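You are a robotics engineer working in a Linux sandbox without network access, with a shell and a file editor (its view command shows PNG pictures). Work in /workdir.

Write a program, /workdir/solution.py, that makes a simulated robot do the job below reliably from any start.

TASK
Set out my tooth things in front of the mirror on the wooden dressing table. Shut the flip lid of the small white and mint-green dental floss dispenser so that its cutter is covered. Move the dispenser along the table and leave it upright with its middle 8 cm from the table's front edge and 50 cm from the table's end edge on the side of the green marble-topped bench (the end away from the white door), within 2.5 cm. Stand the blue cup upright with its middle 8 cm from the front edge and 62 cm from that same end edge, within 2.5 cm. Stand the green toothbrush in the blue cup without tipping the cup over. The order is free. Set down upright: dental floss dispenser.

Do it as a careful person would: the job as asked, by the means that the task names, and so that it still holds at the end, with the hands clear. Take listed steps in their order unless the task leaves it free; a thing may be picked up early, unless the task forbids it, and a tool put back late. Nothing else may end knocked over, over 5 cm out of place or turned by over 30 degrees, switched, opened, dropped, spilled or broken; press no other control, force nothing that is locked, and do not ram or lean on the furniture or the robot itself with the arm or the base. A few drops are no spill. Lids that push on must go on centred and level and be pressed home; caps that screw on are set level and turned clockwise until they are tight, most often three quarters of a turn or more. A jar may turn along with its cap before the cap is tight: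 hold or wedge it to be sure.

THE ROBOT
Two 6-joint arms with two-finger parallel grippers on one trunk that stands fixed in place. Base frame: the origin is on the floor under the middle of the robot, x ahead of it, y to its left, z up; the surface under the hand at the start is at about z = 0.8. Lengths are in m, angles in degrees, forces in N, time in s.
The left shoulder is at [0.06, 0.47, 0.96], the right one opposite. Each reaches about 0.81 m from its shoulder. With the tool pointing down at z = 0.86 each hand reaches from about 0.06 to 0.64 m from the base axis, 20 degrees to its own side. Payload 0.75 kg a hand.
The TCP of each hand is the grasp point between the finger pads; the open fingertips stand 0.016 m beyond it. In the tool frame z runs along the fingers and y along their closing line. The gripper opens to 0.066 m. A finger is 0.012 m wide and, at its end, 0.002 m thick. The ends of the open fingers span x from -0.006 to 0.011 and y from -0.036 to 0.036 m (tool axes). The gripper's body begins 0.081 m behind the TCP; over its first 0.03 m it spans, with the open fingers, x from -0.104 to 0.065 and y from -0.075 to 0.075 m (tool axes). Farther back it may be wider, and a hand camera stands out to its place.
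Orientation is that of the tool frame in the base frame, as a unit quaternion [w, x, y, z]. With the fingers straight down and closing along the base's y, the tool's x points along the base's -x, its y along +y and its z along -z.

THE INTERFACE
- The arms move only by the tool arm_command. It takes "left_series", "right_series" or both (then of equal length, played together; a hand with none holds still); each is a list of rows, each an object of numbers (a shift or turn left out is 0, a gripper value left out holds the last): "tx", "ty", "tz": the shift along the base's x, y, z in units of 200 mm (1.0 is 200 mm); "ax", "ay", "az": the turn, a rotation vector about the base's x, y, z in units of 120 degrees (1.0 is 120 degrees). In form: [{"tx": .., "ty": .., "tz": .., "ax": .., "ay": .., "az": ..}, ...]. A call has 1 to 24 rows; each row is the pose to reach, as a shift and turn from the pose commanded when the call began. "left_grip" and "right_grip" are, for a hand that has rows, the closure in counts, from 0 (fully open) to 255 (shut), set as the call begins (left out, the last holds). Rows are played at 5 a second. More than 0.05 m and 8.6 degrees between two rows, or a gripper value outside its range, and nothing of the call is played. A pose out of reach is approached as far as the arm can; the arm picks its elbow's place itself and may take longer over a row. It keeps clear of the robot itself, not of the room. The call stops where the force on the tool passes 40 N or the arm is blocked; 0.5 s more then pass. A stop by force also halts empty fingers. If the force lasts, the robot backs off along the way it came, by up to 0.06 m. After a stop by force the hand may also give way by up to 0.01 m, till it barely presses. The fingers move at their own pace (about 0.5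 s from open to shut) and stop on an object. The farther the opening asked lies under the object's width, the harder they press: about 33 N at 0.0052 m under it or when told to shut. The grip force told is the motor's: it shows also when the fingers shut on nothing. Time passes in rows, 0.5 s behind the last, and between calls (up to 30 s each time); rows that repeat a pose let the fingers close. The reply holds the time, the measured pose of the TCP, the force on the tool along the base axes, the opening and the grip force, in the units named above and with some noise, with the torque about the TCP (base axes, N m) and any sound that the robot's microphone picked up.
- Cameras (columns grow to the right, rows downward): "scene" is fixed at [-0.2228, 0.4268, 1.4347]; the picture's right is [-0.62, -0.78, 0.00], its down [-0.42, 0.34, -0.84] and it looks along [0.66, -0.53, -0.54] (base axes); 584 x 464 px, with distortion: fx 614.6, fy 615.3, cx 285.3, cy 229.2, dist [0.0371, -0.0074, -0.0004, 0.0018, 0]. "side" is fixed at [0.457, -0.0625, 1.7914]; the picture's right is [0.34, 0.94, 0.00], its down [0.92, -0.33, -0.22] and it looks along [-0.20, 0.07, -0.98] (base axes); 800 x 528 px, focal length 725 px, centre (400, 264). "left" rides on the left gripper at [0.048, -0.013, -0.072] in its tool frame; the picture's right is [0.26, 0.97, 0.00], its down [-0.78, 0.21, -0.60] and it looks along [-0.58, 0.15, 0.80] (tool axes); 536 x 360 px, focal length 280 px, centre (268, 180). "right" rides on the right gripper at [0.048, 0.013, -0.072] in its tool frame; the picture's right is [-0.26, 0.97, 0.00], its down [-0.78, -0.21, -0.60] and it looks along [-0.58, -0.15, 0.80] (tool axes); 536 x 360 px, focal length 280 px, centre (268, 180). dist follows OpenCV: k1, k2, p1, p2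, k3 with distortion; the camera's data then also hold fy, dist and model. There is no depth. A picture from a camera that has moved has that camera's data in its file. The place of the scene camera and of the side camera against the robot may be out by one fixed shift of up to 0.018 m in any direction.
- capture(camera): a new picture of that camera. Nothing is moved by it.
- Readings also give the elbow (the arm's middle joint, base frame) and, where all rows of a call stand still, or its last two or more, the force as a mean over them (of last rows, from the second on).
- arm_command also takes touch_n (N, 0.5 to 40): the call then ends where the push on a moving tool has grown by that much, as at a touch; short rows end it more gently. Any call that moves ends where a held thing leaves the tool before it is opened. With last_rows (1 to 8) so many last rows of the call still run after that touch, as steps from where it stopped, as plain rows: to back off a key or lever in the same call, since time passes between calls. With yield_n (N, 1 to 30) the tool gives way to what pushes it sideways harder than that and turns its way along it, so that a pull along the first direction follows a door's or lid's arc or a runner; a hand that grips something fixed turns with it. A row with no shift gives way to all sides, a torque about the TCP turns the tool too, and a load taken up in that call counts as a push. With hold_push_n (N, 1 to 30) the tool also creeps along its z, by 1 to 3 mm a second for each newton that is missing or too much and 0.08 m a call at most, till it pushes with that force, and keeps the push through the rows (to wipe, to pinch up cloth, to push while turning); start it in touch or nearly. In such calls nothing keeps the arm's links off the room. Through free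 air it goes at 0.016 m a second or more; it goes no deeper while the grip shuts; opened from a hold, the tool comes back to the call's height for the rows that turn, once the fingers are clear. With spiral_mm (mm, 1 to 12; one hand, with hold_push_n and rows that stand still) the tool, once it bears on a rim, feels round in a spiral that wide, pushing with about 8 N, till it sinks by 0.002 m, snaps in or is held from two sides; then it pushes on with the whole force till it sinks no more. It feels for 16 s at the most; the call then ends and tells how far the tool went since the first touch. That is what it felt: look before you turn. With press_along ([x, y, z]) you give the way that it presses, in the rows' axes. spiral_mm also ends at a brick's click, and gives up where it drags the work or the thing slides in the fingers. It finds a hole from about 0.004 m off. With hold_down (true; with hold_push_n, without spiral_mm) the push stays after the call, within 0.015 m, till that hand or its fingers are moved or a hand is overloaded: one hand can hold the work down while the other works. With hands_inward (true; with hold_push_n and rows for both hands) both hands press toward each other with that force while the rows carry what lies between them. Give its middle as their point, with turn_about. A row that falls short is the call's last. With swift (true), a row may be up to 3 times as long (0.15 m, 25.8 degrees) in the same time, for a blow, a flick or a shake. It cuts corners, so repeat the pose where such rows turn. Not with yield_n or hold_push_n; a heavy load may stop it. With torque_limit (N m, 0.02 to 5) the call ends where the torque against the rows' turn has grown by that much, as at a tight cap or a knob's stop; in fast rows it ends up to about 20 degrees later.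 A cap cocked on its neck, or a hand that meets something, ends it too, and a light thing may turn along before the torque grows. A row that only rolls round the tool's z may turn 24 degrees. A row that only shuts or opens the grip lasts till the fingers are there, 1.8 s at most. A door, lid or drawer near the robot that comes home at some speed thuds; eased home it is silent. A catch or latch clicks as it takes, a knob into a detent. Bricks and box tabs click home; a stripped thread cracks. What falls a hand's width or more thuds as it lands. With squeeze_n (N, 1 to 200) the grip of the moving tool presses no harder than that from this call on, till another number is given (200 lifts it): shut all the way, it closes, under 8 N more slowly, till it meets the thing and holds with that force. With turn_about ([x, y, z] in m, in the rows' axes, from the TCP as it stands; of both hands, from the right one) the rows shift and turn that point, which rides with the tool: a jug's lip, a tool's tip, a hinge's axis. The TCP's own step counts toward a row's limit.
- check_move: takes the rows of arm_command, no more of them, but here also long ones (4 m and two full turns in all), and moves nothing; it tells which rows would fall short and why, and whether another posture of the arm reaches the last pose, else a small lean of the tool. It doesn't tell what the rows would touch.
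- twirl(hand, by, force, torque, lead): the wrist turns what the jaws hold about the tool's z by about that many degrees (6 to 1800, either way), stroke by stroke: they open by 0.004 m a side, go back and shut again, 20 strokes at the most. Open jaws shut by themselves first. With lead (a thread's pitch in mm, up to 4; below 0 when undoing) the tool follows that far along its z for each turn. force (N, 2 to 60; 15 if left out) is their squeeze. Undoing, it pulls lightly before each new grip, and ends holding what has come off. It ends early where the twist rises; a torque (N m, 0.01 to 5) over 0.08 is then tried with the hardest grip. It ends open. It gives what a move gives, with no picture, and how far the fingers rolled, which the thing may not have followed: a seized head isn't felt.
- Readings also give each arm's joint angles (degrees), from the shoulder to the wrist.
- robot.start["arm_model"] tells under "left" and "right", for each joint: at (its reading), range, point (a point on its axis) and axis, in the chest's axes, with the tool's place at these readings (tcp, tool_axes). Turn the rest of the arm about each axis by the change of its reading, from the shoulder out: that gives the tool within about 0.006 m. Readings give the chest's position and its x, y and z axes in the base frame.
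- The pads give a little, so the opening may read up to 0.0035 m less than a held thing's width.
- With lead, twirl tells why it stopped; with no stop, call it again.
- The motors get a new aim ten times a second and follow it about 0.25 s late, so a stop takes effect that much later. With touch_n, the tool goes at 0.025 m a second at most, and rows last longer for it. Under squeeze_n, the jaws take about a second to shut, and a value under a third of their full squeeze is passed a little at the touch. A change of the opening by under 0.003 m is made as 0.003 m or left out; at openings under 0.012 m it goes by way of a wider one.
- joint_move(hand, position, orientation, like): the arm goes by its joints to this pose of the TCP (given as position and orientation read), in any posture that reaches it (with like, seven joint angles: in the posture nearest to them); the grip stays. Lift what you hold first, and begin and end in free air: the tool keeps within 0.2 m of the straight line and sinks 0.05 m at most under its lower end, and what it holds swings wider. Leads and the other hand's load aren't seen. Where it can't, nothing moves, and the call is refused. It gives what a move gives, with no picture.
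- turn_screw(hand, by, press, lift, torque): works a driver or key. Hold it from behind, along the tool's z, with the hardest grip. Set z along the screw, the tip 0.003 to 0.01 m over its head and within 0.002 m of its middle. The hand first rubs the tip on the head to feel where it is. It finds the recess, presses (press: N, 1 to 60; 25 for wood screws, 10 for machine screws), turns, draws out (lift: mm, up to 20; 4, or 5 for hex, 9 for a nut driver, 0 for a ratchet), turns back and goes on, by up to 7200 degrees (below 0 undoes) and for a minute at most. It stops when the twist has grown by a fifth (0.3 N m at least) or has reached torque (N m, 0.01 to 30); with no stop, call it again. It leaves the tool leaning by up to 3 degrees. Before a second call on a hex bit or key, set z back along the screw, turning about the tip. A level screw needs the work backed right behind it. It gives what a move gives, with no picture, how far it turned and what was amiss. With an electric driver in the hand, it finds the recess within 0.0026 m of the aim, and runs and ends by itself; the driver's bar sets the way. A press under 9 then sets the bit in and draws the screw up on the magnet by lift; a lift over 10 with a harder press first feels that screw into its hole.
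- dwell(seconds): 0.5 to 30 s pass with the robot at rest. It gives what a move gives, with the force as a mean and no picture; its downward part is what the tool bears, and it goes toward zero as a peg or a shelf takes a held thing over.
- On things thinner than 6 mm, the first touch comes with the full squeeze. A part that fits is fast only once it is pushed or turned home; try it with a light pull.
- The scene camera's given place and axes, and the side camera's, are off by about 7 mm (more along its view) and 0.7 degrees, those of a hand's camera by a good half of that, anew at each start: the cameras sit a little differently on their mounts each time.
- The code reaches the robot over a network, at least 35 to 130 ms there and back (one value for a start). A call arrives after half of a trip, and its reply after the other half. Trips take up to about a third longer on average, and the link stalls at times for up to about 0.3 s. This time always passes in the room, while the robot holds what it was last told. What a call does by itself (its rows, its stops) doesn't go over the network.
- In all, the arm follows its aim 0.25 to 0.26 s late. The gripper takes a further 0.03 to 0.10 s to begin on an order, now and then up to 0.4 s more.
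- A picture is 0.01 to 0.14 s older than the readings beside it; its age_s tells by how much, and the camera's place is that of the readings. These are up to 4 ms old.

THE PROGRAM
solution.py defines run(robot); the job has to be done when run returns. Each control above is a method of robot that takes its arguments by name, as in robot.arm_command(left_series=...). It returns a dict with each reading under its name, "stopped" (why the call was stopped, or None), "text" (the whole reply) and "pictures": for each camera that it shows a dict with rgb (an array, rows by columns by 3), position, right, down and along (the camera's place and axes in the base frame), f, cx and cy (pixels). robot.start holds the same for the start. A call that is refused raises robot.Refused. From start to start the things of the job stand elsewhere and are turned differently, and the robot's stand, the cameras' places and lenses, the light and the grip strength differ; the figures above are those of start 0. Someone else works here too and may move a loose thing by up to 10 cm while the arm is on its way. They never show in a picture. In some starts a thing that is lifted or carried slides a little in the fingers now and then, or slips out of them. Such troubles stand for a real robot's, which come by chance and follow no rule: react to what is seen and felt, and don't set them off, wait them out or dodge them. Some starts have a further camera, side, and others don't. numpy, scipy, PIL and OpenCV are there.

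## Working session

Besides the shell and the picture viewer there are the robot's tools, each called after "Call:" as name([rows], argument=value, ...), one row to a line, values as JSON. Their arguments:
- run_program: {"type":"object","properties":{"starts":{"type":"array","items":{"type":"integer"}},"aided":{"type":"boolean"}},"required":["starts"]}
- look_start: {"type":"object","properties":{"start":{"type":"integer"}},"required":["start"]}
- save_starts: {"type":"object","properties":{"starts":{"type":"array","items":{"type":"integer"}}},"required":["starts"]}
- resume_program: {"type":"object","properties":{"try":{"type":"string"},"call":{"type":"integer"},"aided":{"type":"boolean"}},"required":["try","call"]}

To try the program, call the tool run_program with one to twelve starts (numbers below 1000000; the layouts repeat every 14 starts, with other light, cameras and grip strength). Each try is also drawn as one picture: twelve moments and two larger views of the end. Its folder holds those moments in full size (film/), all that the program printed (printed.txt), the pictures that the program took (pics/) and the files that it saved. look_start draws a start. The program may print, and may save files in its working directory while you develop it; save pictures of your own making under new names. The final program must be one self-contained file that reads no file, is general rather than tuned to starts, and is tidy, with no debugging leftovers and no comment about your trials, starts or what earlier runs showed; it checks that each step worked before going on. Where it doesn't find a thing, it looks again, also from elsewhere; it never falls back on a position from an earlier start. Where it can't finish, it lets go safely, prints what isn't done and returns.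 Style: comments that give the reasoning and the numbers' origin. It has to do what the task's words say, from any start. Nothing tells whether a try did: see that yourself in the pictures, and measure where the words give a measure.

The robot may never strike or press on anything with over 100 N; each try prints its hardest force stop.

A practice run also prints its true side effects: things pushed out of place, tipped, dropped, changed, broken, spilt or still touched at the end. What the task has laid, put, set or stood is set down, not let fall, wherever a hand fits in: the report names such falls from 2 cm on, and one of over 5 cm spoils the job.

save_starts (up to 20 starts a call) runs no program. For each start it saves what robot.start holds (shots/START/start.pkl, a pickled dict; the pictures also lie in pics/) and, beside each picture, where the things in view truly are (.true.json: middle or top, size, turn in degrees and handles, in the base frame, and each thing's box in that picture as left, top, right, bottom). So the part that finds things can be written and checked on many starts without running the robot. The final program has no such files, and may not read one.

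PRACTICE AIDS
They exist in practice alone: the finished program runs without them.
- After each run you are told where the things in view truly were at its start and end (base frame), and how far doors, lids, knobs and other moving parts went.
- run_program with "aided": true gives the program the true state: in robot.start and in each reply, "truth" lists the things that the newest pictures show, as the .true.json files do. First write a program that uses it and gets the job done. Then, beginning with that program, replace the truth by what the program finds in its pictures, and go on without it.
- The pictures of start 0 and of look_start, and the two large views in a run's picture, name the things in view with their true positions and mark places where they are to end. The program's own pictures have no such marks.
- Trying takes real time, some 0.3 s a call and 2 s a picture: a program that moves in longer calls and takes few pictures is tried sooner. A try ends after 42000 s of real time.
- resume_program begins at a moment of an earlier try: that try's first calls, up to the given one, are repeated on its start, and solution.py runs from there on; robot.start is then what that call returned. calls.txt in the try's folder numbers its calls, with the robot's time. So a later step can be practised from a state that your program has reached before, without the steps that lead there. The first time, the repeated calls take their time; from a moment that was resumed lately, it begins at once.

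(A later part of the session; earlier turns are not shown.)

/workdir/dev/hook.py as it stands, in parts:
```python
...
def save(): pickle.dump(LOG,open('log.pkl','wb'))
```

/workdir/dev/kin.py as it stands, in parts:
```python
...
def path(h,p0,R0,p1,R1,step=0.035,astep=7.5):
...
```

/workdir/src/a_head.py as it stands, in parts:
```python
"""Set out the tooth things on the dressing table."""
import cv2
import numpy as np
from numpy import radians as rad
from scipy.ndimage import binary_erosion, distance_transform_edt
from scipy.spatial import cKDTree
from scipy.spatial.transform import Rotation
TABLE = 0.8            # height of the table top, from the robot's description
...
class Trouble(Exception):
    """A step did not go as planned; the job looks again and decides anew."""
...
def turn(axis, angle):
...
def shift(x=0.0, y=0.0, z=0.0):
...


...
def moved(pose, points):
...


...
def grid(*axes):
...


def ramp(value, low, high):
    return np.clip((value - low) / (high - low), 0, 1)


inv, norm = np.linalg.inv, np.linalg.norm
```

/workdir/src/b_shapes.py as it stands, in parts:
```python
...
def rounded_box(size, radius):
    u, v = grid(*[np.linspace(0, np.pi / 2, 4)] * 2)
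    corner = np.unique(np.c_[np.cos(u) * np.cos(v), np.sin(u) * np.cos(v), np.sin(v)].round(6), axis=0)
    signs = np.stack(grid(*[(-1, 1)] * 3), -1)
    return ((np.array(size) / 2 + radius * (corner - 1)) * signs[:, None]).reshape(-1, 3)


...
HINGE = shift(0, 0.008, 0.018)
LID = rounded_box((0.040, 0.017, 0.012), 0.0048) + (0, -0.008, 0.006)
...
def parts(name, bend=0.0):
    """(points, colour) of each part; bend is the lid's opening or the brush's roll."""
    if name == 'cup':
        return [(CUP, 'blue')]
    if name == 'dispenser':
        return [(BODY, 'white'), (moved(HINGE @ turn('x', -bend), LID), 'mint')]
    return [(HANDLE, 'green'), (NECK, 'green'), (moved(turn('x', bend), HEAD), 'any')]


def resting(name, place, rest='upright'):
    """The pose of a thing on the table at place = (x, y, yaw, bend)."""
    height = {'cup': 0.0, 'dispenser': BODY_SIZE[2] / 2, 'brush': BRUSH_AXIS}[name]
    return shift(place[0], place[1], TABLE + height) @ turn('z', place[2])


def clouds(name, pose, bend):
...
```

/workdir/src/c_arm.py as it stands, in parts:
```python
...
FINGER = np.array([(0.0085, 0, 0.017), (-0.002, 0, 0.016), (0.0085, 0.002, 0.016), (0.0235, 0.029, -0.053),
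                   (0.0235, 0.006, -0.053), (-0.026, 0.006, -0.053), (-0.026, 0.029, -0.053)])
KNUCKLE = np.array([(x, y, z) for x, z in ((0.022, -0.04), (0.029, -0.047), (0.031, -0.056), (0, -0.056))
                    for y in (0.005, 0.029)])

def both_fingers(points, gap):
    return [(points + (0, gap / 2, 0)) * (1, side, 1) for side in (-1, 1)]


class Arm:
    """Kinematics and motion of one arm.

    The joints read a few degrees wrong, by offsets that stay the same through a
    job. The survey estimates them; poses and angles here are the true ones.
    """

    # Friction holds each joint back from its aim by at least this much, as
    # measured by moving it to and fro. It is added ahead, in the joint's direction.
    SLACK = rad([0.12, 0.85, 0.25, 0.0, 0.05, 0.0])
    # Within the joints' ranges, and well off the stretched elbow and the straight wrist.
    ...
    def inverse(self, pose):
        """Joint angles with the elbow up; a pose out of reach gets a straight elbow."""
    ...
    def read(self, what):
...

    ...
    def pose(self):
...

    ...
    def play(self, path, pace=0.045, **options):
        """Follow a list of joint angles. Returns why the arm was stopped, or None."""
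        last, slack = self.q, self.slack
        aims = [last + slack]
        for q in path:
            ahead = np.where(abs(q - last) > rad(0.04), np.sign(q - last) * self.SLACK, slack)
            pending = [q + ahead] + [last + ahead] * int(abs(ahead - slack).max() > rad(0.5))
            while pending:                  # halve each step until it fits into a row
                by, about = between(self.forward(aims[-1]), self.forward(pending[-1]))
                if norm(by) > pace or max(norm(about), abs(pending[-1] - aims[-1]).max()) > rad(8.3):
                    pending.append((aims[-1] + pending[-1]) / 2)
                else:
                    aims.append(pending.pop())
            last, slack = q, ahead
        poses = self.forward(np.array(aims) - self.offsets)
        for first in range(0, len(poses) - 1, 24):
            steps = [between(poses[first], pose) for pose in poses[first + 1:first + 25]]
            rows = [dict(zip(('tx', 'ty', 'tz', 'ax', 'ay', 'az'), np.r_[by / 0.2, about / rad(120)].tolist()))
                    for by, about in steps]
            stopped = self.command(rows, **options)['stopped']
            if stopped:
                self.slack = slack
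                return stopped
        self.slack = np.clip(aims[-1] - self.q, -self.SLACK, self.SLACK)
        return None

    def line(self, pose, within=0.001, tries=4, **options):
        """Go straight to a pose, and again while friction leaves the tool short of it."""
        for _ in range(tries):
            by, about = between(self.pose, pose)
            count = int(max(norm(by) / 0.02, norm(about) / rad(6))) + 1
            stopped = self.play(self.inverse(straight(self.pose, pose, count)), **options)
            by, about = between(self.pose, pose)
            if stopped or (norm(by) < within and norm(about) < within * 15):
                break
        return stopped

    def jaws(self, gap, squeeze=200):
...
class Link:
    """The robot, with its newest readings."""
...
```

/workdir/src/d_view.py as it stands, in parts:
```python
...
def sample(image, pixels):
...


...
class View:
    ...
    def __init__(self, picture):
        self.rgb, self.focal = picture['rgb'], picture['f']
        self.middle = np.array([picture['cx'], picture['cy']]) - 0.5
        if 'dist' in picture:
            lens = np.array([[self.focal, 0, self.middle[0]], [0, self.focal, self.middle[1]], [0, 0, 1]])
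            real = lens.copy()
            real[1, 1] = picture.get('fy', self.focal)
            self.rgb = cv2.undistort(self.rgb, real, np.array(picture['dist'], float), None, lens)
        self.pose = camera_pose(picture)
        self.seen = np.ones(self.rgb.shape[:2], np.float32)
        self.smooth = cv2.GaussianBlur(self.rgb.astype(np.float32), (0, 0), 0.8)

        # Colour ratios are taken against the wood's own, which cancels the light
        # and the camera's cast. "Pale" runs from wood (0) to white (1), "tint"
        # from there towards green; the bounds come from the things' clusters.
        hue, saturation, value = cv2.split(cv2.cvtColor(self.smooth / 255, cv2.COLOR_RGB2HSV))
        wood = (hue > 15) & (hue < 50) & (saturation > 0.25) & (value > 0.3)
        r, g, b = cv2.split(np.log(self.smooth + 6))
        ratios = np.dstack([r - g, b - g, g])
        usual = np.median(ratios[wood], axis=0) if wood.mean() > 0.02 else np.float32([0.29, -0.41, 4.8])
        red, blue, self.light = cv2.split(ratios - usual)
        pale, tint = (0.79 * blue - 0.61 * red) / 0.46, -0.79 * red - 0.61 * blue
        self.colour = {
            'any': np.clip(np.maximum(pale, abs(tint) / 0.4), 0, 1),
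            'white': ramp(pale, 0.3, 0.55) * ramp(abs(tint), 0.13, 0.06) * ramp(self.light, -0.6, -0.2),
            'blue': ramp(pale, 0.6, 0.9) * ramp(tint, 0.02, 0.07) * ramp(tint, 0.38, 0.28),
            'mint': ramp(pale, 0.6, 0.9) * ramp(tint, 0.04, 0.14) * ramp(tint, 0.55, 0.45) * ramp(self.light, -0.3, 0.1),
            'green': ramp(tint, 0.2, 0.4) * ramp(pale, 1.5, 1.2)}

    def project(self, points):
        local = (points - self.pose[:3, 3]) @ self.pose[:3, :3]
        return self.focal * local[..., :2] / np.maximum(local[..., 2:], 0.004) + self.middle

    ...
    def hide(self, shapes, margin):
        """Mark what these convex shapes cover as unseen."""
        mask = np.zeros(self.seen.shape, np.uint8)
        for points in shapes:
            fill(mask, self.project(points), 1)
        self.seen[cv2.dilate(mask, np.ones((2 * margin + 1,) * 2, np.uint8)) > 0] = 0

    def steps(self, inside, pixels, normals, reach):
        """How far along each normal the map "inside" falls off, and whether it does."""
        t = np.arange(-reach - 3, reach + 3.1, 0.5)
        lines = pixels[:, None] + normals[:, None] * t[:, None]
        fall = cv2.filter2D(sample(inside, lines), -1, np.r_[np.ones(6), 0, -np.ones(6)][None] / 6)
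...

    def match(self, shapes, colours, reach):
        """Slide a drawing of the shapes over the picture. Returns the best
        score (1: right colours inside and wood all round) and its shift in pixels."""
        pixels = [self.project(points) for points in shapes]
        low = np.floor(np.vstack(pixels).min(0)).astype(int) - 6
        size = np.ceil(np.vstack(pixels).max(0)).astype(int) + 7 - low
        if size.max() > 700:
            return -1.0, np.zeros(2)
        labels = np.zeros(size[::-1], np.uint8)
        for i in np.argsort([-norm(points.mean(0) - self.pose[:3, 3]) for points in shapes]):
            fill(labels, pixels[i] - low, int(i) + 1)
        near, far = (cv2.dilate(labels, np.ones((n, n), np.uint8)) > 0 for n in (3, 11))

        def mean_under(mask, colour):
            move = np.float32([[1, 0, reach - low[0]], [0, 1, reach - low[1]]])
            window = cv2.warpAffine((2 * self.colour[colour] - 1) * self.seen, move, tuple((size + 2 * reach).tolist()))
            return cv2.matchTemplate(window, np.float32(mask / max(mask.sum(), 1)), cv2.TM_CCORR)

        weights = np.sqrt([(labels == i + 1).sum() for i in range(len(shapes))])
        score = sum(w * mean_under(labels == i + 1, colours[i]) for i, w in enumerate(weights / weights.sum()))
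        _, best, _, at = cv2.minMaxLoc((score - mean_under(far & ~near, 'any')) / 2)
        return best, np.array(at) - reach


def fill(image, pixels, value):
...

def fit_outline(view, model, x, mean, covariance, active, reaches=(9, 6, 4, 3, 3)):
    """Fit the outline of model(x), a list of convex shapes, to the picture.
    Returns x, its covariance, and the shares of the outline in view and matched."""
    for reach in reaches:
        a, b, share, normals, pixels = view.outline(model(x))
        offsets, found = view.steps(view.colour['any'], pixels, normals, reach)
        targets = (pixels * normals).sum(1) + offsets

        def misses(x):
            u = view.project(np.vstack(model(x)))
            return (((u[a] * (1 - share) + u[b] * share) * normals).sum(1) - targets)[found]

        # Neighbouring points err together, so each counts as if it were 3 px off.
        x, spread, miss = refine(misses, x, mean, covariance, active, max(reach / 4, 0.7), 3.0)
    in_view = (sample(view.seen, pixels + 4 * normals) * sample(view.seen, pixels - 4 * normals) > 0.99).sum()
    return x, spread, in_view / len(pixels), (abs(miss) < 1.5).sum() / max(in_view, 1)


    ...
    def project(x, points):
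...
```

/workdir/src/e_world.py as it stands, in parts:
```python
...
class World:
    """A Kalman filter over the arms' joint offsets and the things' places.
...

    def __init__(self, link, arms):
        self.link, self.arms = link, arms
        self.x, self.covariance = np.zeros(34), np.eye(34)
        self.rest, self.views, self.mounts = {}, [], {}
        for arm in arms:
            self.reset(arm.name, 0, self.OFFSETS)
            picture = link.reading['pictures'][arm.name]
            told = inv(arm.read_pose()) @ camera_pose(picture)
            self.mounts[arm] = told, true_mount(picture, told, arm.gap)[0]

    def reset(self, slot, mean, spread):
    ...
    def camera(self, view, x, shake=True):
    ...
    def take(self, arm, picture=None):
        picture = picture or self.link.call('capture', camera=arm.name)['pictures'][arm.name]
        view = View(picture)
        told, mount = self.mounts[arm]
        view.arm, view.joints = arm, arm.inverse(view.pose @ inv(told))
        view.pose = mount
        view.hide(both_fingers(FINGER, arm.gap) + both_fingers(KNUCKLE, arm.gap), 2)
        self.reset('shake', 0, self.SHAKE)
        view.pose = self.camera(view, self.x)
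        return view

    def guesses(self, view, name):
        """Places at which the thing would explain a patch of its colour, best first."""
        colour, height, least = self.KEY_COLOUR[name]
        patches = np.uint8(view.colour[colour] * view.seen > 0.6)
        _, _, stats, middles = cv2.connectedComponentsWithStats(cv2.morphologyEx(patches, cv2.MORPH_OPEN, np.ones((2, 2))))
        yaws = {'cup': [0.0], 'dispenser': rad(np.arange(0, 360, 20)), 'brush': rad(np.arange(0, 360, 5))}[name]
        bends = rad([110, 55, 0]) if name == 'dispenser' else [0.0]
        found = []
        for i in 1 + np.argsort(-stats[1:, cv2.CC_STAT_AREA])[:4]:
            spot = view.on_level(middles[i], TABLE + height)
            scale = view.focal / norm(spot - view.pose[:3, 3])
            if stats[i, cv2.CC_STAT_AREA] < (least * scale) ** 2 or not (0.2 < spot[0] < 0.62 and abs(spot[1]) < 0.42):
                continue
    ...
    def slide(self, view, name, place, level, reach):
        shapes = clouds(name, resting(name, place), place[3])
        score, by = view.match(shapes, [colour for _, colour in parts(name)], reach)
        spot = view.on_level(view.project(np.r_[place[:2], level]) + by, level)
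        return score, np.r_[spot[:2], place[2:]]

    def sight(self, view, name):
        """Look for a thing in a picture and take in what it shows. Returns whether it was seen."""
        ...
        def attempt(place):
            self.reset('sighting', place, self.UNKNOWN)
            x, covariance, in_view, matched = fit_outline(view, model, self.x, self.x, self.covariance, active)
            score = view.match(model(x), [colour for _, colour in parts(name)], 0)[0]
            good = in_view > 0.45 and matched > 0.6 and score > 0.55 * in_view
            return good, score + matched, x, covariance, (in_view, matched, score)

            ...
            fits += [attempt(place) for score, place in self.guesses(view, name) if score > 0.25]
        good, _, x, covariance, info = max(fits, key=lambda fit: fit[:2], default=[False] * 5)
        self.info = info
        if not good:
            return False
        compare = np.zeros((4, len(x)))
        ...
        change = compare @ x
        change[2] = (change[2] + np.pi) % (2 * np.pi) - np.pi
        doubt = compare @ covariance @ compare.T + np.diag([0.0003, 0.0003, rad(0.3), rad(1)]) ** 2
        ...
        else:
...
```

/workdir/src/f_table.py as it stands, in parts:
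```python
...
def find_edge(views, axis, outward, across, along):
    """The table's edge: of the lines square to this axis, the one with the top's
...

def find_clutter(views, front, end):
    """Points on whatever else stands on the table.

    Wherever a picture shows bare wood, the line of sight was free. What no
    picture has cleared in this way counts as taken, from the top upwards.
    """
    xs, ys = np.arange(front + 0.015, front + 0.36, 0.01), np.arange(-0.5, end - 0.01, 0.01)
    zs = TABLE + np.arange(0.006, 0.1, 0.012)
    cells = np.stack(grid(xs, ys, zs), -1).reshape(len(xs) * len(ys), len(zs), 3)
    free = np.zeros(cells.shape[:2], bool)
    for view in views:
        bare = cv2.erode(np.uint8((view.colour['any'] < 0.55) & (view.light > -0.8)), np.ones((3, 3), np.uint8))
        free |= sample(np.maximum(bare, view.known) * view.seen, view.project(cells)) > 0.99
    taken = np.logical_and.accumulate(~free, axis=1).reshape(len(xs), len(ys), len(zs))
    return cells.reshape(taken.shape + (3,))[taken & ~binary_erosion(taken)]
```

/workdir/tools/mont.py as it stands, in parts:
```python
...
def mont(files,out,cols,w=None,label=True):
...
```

```bash
cd /workdir; python3 - <<'E'
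import re
def sub(f,a,b):
    s=open(f).read();assert s.count(a)==1,(f,a,s.count(a));open(f,'w').write(s.replace(a,b))
sub('src/a_head.py','''import cv2
import numpy''','''from functools import lru_cache

import cv2
import numpy''')
sub('src/a_head.py','import cKDTree','import ConvexHull, cKDTree')
sub('src/a_head.py','''def ramp(value''','''def box(x, y, z):
    return np.stack(grid(x, y, z), -1)


def skin(shapes, step):
    """Points about a step apart all over some convex shapes."""
    points = []
    for corners in shapes:
        a, b = grid(*[np.linspace(0, 1, int(norm(np.ptp(corners, axis=0)) / step) + 2)] * 2)
        points.append((np.c_[a, b * (1 - a), (1 - b) * (1 - a)] @ corners[ConvexHull(corners).simplices]).reshape(-1, 3))
    points = np.vstack(points)
    return points[np.unique(np.round(points / step) @ (1, 1e3, 1e6), return_index=True)[1]]


def wrapped(angle):
    return (angle + np.pi) % (2 * np.pi) - np.pi


def ramp(value''')
sub('src/b_shapes.py',"signs = np.stack(grid(*[(-1, 1)] * 3), -1)","signs = box(*[(-1, 1)] * 3)")
sub('src/b_shapes.py',"(moved(HINGE @ turn('x', -bend), LID), 'mint')","(moved(HINGE @ turn('x', -bend), LID), 'lid')")
sub('src/b_shapes.py',"@ turn('z', place[2])","@ turn('z', place[2] * (name != 'cup'))")
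sub('src/c_arm.py','''

def both_fingers''','''# Behind them: the rail, the camera, the motor block, its stalk and the wrist.
PALM = [box((-0.022, 0.022), (-0.075, 0.075), (-0.105, -0.066)), box((0.044, 0.065), (-0.025, 0.025), (-0.09, -0.068)),
        box((-0.104, -0.057), (-0.025, 0.025), (-0.128, -0.095)), box((-0.06, -0.02), (-0.015, 0.015), (-0.135, -0.1)),
        box((-0.03, 0.03), (-0.03, 0.03), (-0.22, -0.11))]
TIP = shift(0.003, 0, 0.016)        # the middle of the fingertips


def both_fingers''')
sub('src/c_arm.py','''

class Arm:''','''

def hand_shapes(gap):
    return PALM + both_fingers(FINGER, gap) + both_fingers(KNUCKLE, gap)


class Arm:''')
sub('src/c_arm.py','''"""Follow a list of joint angles. Returns why the arm was stopped, or None."""''','''"""Follow a list of joint angles."""''')
sub('src/c_arm.py','''                self.slack = slack
                return stopped
        self.slack = np.clip(aims[-1] - self.q, -self.SLACK, self.SLACK)
        return None
''','''                self.slack = slack
                raise Trouble(f'the {self.name} arm was stopped: {stopped}')
        self.slack = np.clip(aims[-1] - self.q, -self.SLACK, self.SLACK)
''')
sub('src/c_arm.py',"            stopped = self.play(self.inverse(straight","            self.play(self.inverse(straight")
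sub('src/c_arm.py','''            if stopped or (norm(by) < within and norm(about) < within * 15):
                break
        return stopped
''','''            if norm(by) < within and norm(about) < within * 15:
                break
''')
sub('src/d_view.py',"""ramp(pale, 1.5, 1.2)}
""","""ramp(pale, 1.5, 1.2)}
        self.colour['lid'] = np.maximum(self.colour['mint'], ramp(self.smooth[..., 1], 235, 250))    # may be burnt out
        self.colour['bright'] = self.colour['any'] * ramp(self.light, -0.8, -0.4)
""")
sub('src/d_view.py',"def match(self, shapes, colours, reach):","def match(self, shapes, colours, whole, reach):")
sub('src/d_view.py',"mean_under(far & ~near, 'any')","mean_under(far & ~near, whole)")
sub('src/d_view.py',"def fit_outline(view, model, x,","def fit_outline(view, whole, model, x,")
sub('src/d_view.py',"view.steps(view.colour['any'], pixels","view.steps(view.colour[whole], pixels")
sub('src/d_view.py',"""        for points in shapes:
            fill(mask, self.project(points), 1)
        self.seen[cv2.dilate(mask, np.ones((2 * margin + 1,) * 2, np.uint8)) > 0] = 0
""","""        for points in shapes:
            if ((points - self.pose[:3, 3]) @ self.pose[:3, 2]).max() > 0.004:
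                fill(mask, self.project(points), 1)
        self.seen[cv2.dilate(mask, np.ones((2 * margin + 1,) * 2, np.uint8)) > 0] = 0

    def share_seen(self, points):
        return sample(self.seen, self.project(points)).mean()
""")
sub('src/e_world.py',"""
    def __init__(self, link, arms):""","""    WHOLE = {'cup': 'any', 'dispenser': 'bright', 'brush': 'any'}

    def __init__(self, link, arms):""")
sub('src/e_world.py',"[colour for _, colour in parts(name)], reach)","[colour for _, colour in parts(name)], self.WHOLE[name], reach)")
sub('src/e_world.py',"[colour for _, colour in parts(name)], 0)","[colour for _, colour in parts(name)], self.WHOLE[name], 0)")
sub('src/e_world.py',"fit_outline(view, model, self.x","fit_outline(view, self.WHOLE[name], model, self.x")
sub('src/e_world.py',"(change[2] + np.pi) % (2 * np.pi) - np.pi","wrapped(change[2])")
sub('src/e_world.py',"""        view.pose = self.camera(view, self.x)
        return view
""","""        view.pose = self.camera(view, self.x)
        for other in self.arms:
            if other is not arm:
                view.hide([moved(other.pose, points) for points in hand_shapes(other.gap)], 3)
        return view

    def shapes(self, name):
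        return clouds(name, self.pose(name), self.place(name)[3])

    def expect(self, name, pose):
        \"\"\"A hand has left the thing at about this pose.\"\"\"
        place = np.r_[pose[:2, 3], np.arctan2(pose[1, 0], pose[0, 0]), self.place(name)[3]]
        self.reset(name, place, [0.005, 0.005, 0.1, 0.3])
        self.rest[name] = 'upright'
""")
s=open('src/f_table.py').read()
s=s[:s.index('def find_clutter')]+'''def find_clutter(views, front, end):
    """Points on whatever else stands on the table.

    Wherever a picture shows bare wood, the line of sight was free. What too few
    pictures have cleared in this way counts as taken, from the table upwards.
    """
    xs, ys = np.arange(front + 0.02, front + 0.36, 0.01), np.arange(-0.5, end - 0.02, 0.01)
    zs = TABLE + np.arange(0.006, 0.1, 0.012)
    cells = box(xs, ys, zs).reshape(len(xs) * len(ys), len(zs), 3)
    votes, free = np.zeros((2,) + cells.shape[:2])
    for view in views:
        bare = cv2.erode(np.float32((view.colour['any'] < 0.55) & (view.light > -0.8)), np.ones((3, 3), np.uint8))
        pixels = view.project(cells)
        seen = sample(view.seen, pixels) > 0.99
        votes += seen
        free += seen * sample(bare, pixels)
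    taken = np.logical_and.accumulate(free <= 0.25 * votes, axis=1).reshape(len(xs), len(ys), len(zs))
    return cells.reshape(taken.shape + (3,))[taken & ~binary_erosion(taken)]


'''
open('src/f_table.py','w').write(s)
E
cat > tools/t9.py <<'E'
import sys,pickle,time,glob
exec(''.join(open(f).read() for f in sorted(glob.glob('src/[a-f]_*.py'))))
sys.path.insert(0,'tools');from mont import mont
np.set_printoptions(precision=3,suppress=True,linewidth=220,floatmode='fixed',sign=' ')
NAMES={'cup':'rinse cup','dispenser':'dental floss box','brush':'toothbrush'}
class R: pass
ims=[]
for run in sys.argv[1:]:
    L=pickle.load(open(f'runs/{run}/log.pkl','rb'));r=R();r.start=L[0][2];T={t['name']:t for t in r.start['truth']}
    link=Link(r);arms={h:Arm(link,h) for h in('left','right')};W=World(link,list(arms.values()));V=[]
    for n,kw,o in [('capture',{'camera':h},r.start) for h in arms]+L[1:]:
        link.reading.update(o);T.update({t['name']:t for t in o.get('truth') or []})
        if n=='capture' and kw['camera'] in arms:
            t=time.time();a=arms[kw['camera']];v=W.take(a,o['pictures'][a.name]);s=a.name[0];m=np.zeros(v.seen.shape,np.uint8)
            for name in NAMES:
                W.chi=0;ok=W.sight(v,name);t_=T[NAMES[name]];p=W.place(name)
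                if ok:
                    s+=f' | {name[0]} chi {W.chi:.0f} e {(p[0]-t_["centre"][0])*1000:.0f} {(p[1]-t_["centre"][1])*1000:.0f}'+(f' {(np.degrees(p[2])-t_["yaw"]+180)%360-180:.0f} {np.degrees(p[3]):.0f}' if name!='cup' else '')
                elif W.info and W.info[0]>.45: s+=f' | {name[0]} NO {np.array(W.info)}'
                v.pose=W.camera(v,W.x)
                if name in W.rest: v.hide(W.shapes(name),3)
            V.append(v)
            print(s,'%.1fs'%(time.time()-t))
    for v in V: v.pose=W.camera(v,W.x,False)
    f=find_edge(V,0,-1,np.arange(.15,.5,.002),np.arange(-.4,.5,.01));e=find_edge(V,1,1,np.arange(.35,.9,.002),f[0]+np.arange(.02,.4,.005))
    top=T['dressing table']['top'];print(f,e,top[0]-.092,top[1]+.72)
    C=find_clutter(V,f[0],e[0]);print(len(C));im=np.zeros((130,50),np.uint8);np.save(f'view/clutter_{run}.npy',C-[f[0],e[0],0])
    for p in C[np.argsort(C[:,2])]: im[int(round((.7-p[1])*100)),int(round((p[0]-.22)*100))]=50+(p[2]-.8)*2000
    ims.append(cv2.resize(cv2.applyColorMap(im,cv2.COLORMAP_JET),None,fx=6,fy=6,interpolation=0))
mont(ims,'view/a.png',4)
E
python3 tools/t9.py 009_start0 009_start21 009_start38
```

```text
l | d NO [ 0.859  0.358  0.302] | b chi 3 e 10 -4 2 -2 1.0s
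r | c chi 0 e -5 -9 | d chi 5 e -5 -11 -2 106 0.9s
l | c chi 0 e 1 -7 | d chi 1 e -2 -2 -0 108 1.0s
l | c chi 0 e -4 -1 | d chi 1 e -5 -0 -1 104 0.9s
l | c chi 0 e -4 -1 | d chi 0 e -5 -1 -1 105 | b chi 0 e -4 -3 0 -2 1.0s
l | c chi 1 e -4 -1 | d chi 1 e -5 -1 -1 106 0.1s
l | c NO [ 0.567  0.373  0.232] | d chi 1 e -5 -1 -1 106 | b chi 0 e -4 -3 0 -5 0.1s
l | b chi 0 e -4 -3 -0 -5 0.2s
l | b chi 1 e -4 -2 -0 -6 0.2s
l 0.1s
l 0.1s
r | c chi 0 e 0 2 | d chi 0 e -1 2 -0 106 | b chi 1 e -1 1 0 -6 0.1s
r | c chi 0 e 3 3 | d chi 0 e 1 3 0 107 | b chi 1 e 0 3 1 -6 0.1s
r | c chi 1755 e 3 5 | d chi 1 e 2 3 0 107 0.7s
r | d chi 1 e 1 3 -0 107 | b chi 2 e 0 2 1 -5 0.1s
r | c chi 1 e 2 4 0.6s
r | c chi 1 e 2 4 0.3s
(np.float64(0.27200000000000013), np.float64(77.58030940592289)) (np.float64(0.6580000000000003), np.float64(38.6655068397522)) 0.27 0.6599999999999999
2533
l | c chi 0 e 3 -3 | b chi 10 e 7 -3 -2 5 0.4s
r | c NO [ 0.505  0.037  0.155] 0.1s
l | c chi 0 e -0 -1 | b chi 0 e 2 -1 -2 7 0.1s
l | c chi 0 e 1 -3 | b chi 0 e 3 -3 -2 6 0.1s
l | c chi 0 e 1 -4 | b chi 0 e 2 -4 -2 6 0.1s
l | d chi 4 e -0 3 -1 107 0.3s
l | b chi 2 e 3 -4 -2 4 0.3s
l | b chi 1 e 2 -5 -1 5 0.5s
l 1.3s
l 0.1s
l 0.1s
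r | c chi 0 e -1 -6 | b chi 1 e 1 -5 -1 4 0.1s
r | c chi 0 e -1 -6 | b chi 0 e 0 -6 -1 4 1.1s
r | c chi 0 e -3 -7 | b chi 0 e -1 -7 -2 5 1.3s
r 1.3s
r | d chi 0 e -5 -3 -1 110 0.6s
r | d chi 1 e -4 -4 -1 111 0.8s
(np.float64(0.27200000000000013), np.float64(45.16193349659443)) (np.float64(0.5500000000000002), np.float64(51.769720792770386)) 0.27 0.5599999999999999
2366
l | d chi 5 e 11 1 3 109 | b chi 3 e 3 5 3 1 0.6s
r | d chi 1 e 5 3 3 111 | b chi 1 e -2 3 3 0 0.4s
l | c chi 0 e -1 1 | d chi 3 e 2 -2 2 110 | b chi 0 e -5 1 2 -2 0.1s
l | c chi 0 e 1 3 | b NO [ 0.633  1.000  0.314] 0.8s
l | c chi 0 e 0 4 | d chi 1 e 2 1 2 109 | b chi 3 e -3 2 1 -3 0.1s
l | d chi 2 e 2 2 1 109 0.1s
l | b chi 2 e -2 4 1 -3 0.2s
l | b chi 1 e -1 5 1 -3 0.1s
l 0.4s
l 0.1s
l 0.1s
r | c chi 1 e 1 3 | d chi 2 e -1 2 1 111 | b chi 1 e -3 2 0 -3 0.6s
r | c chi 0 e -2 2 | d chi 1 e -3 1 0 110 | b chi 1 e -4 2 -0 -2 0.1s
r | c chi 0 e -3 1 | d chi 1 e -4 1 0 110 0.5s
r | d chi 1 e -4 1 0 111 | b chi 1 e -5 1 -0 -3 0.1s
r | c chi 1 e -4 2 | d chi 0 e -4 1 0 111 0.1s
r | c chi 0 e -4 2 | d chi 0 e -4 1 -0 111 0.1s
(np.float64(0.3200000000000002), np.float64(132.56575107574463)) (np.float64(0.6560000000000002), np.float64(39.4085735976696)) 0.31999999999999995 0.6599999999999999
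2419
```

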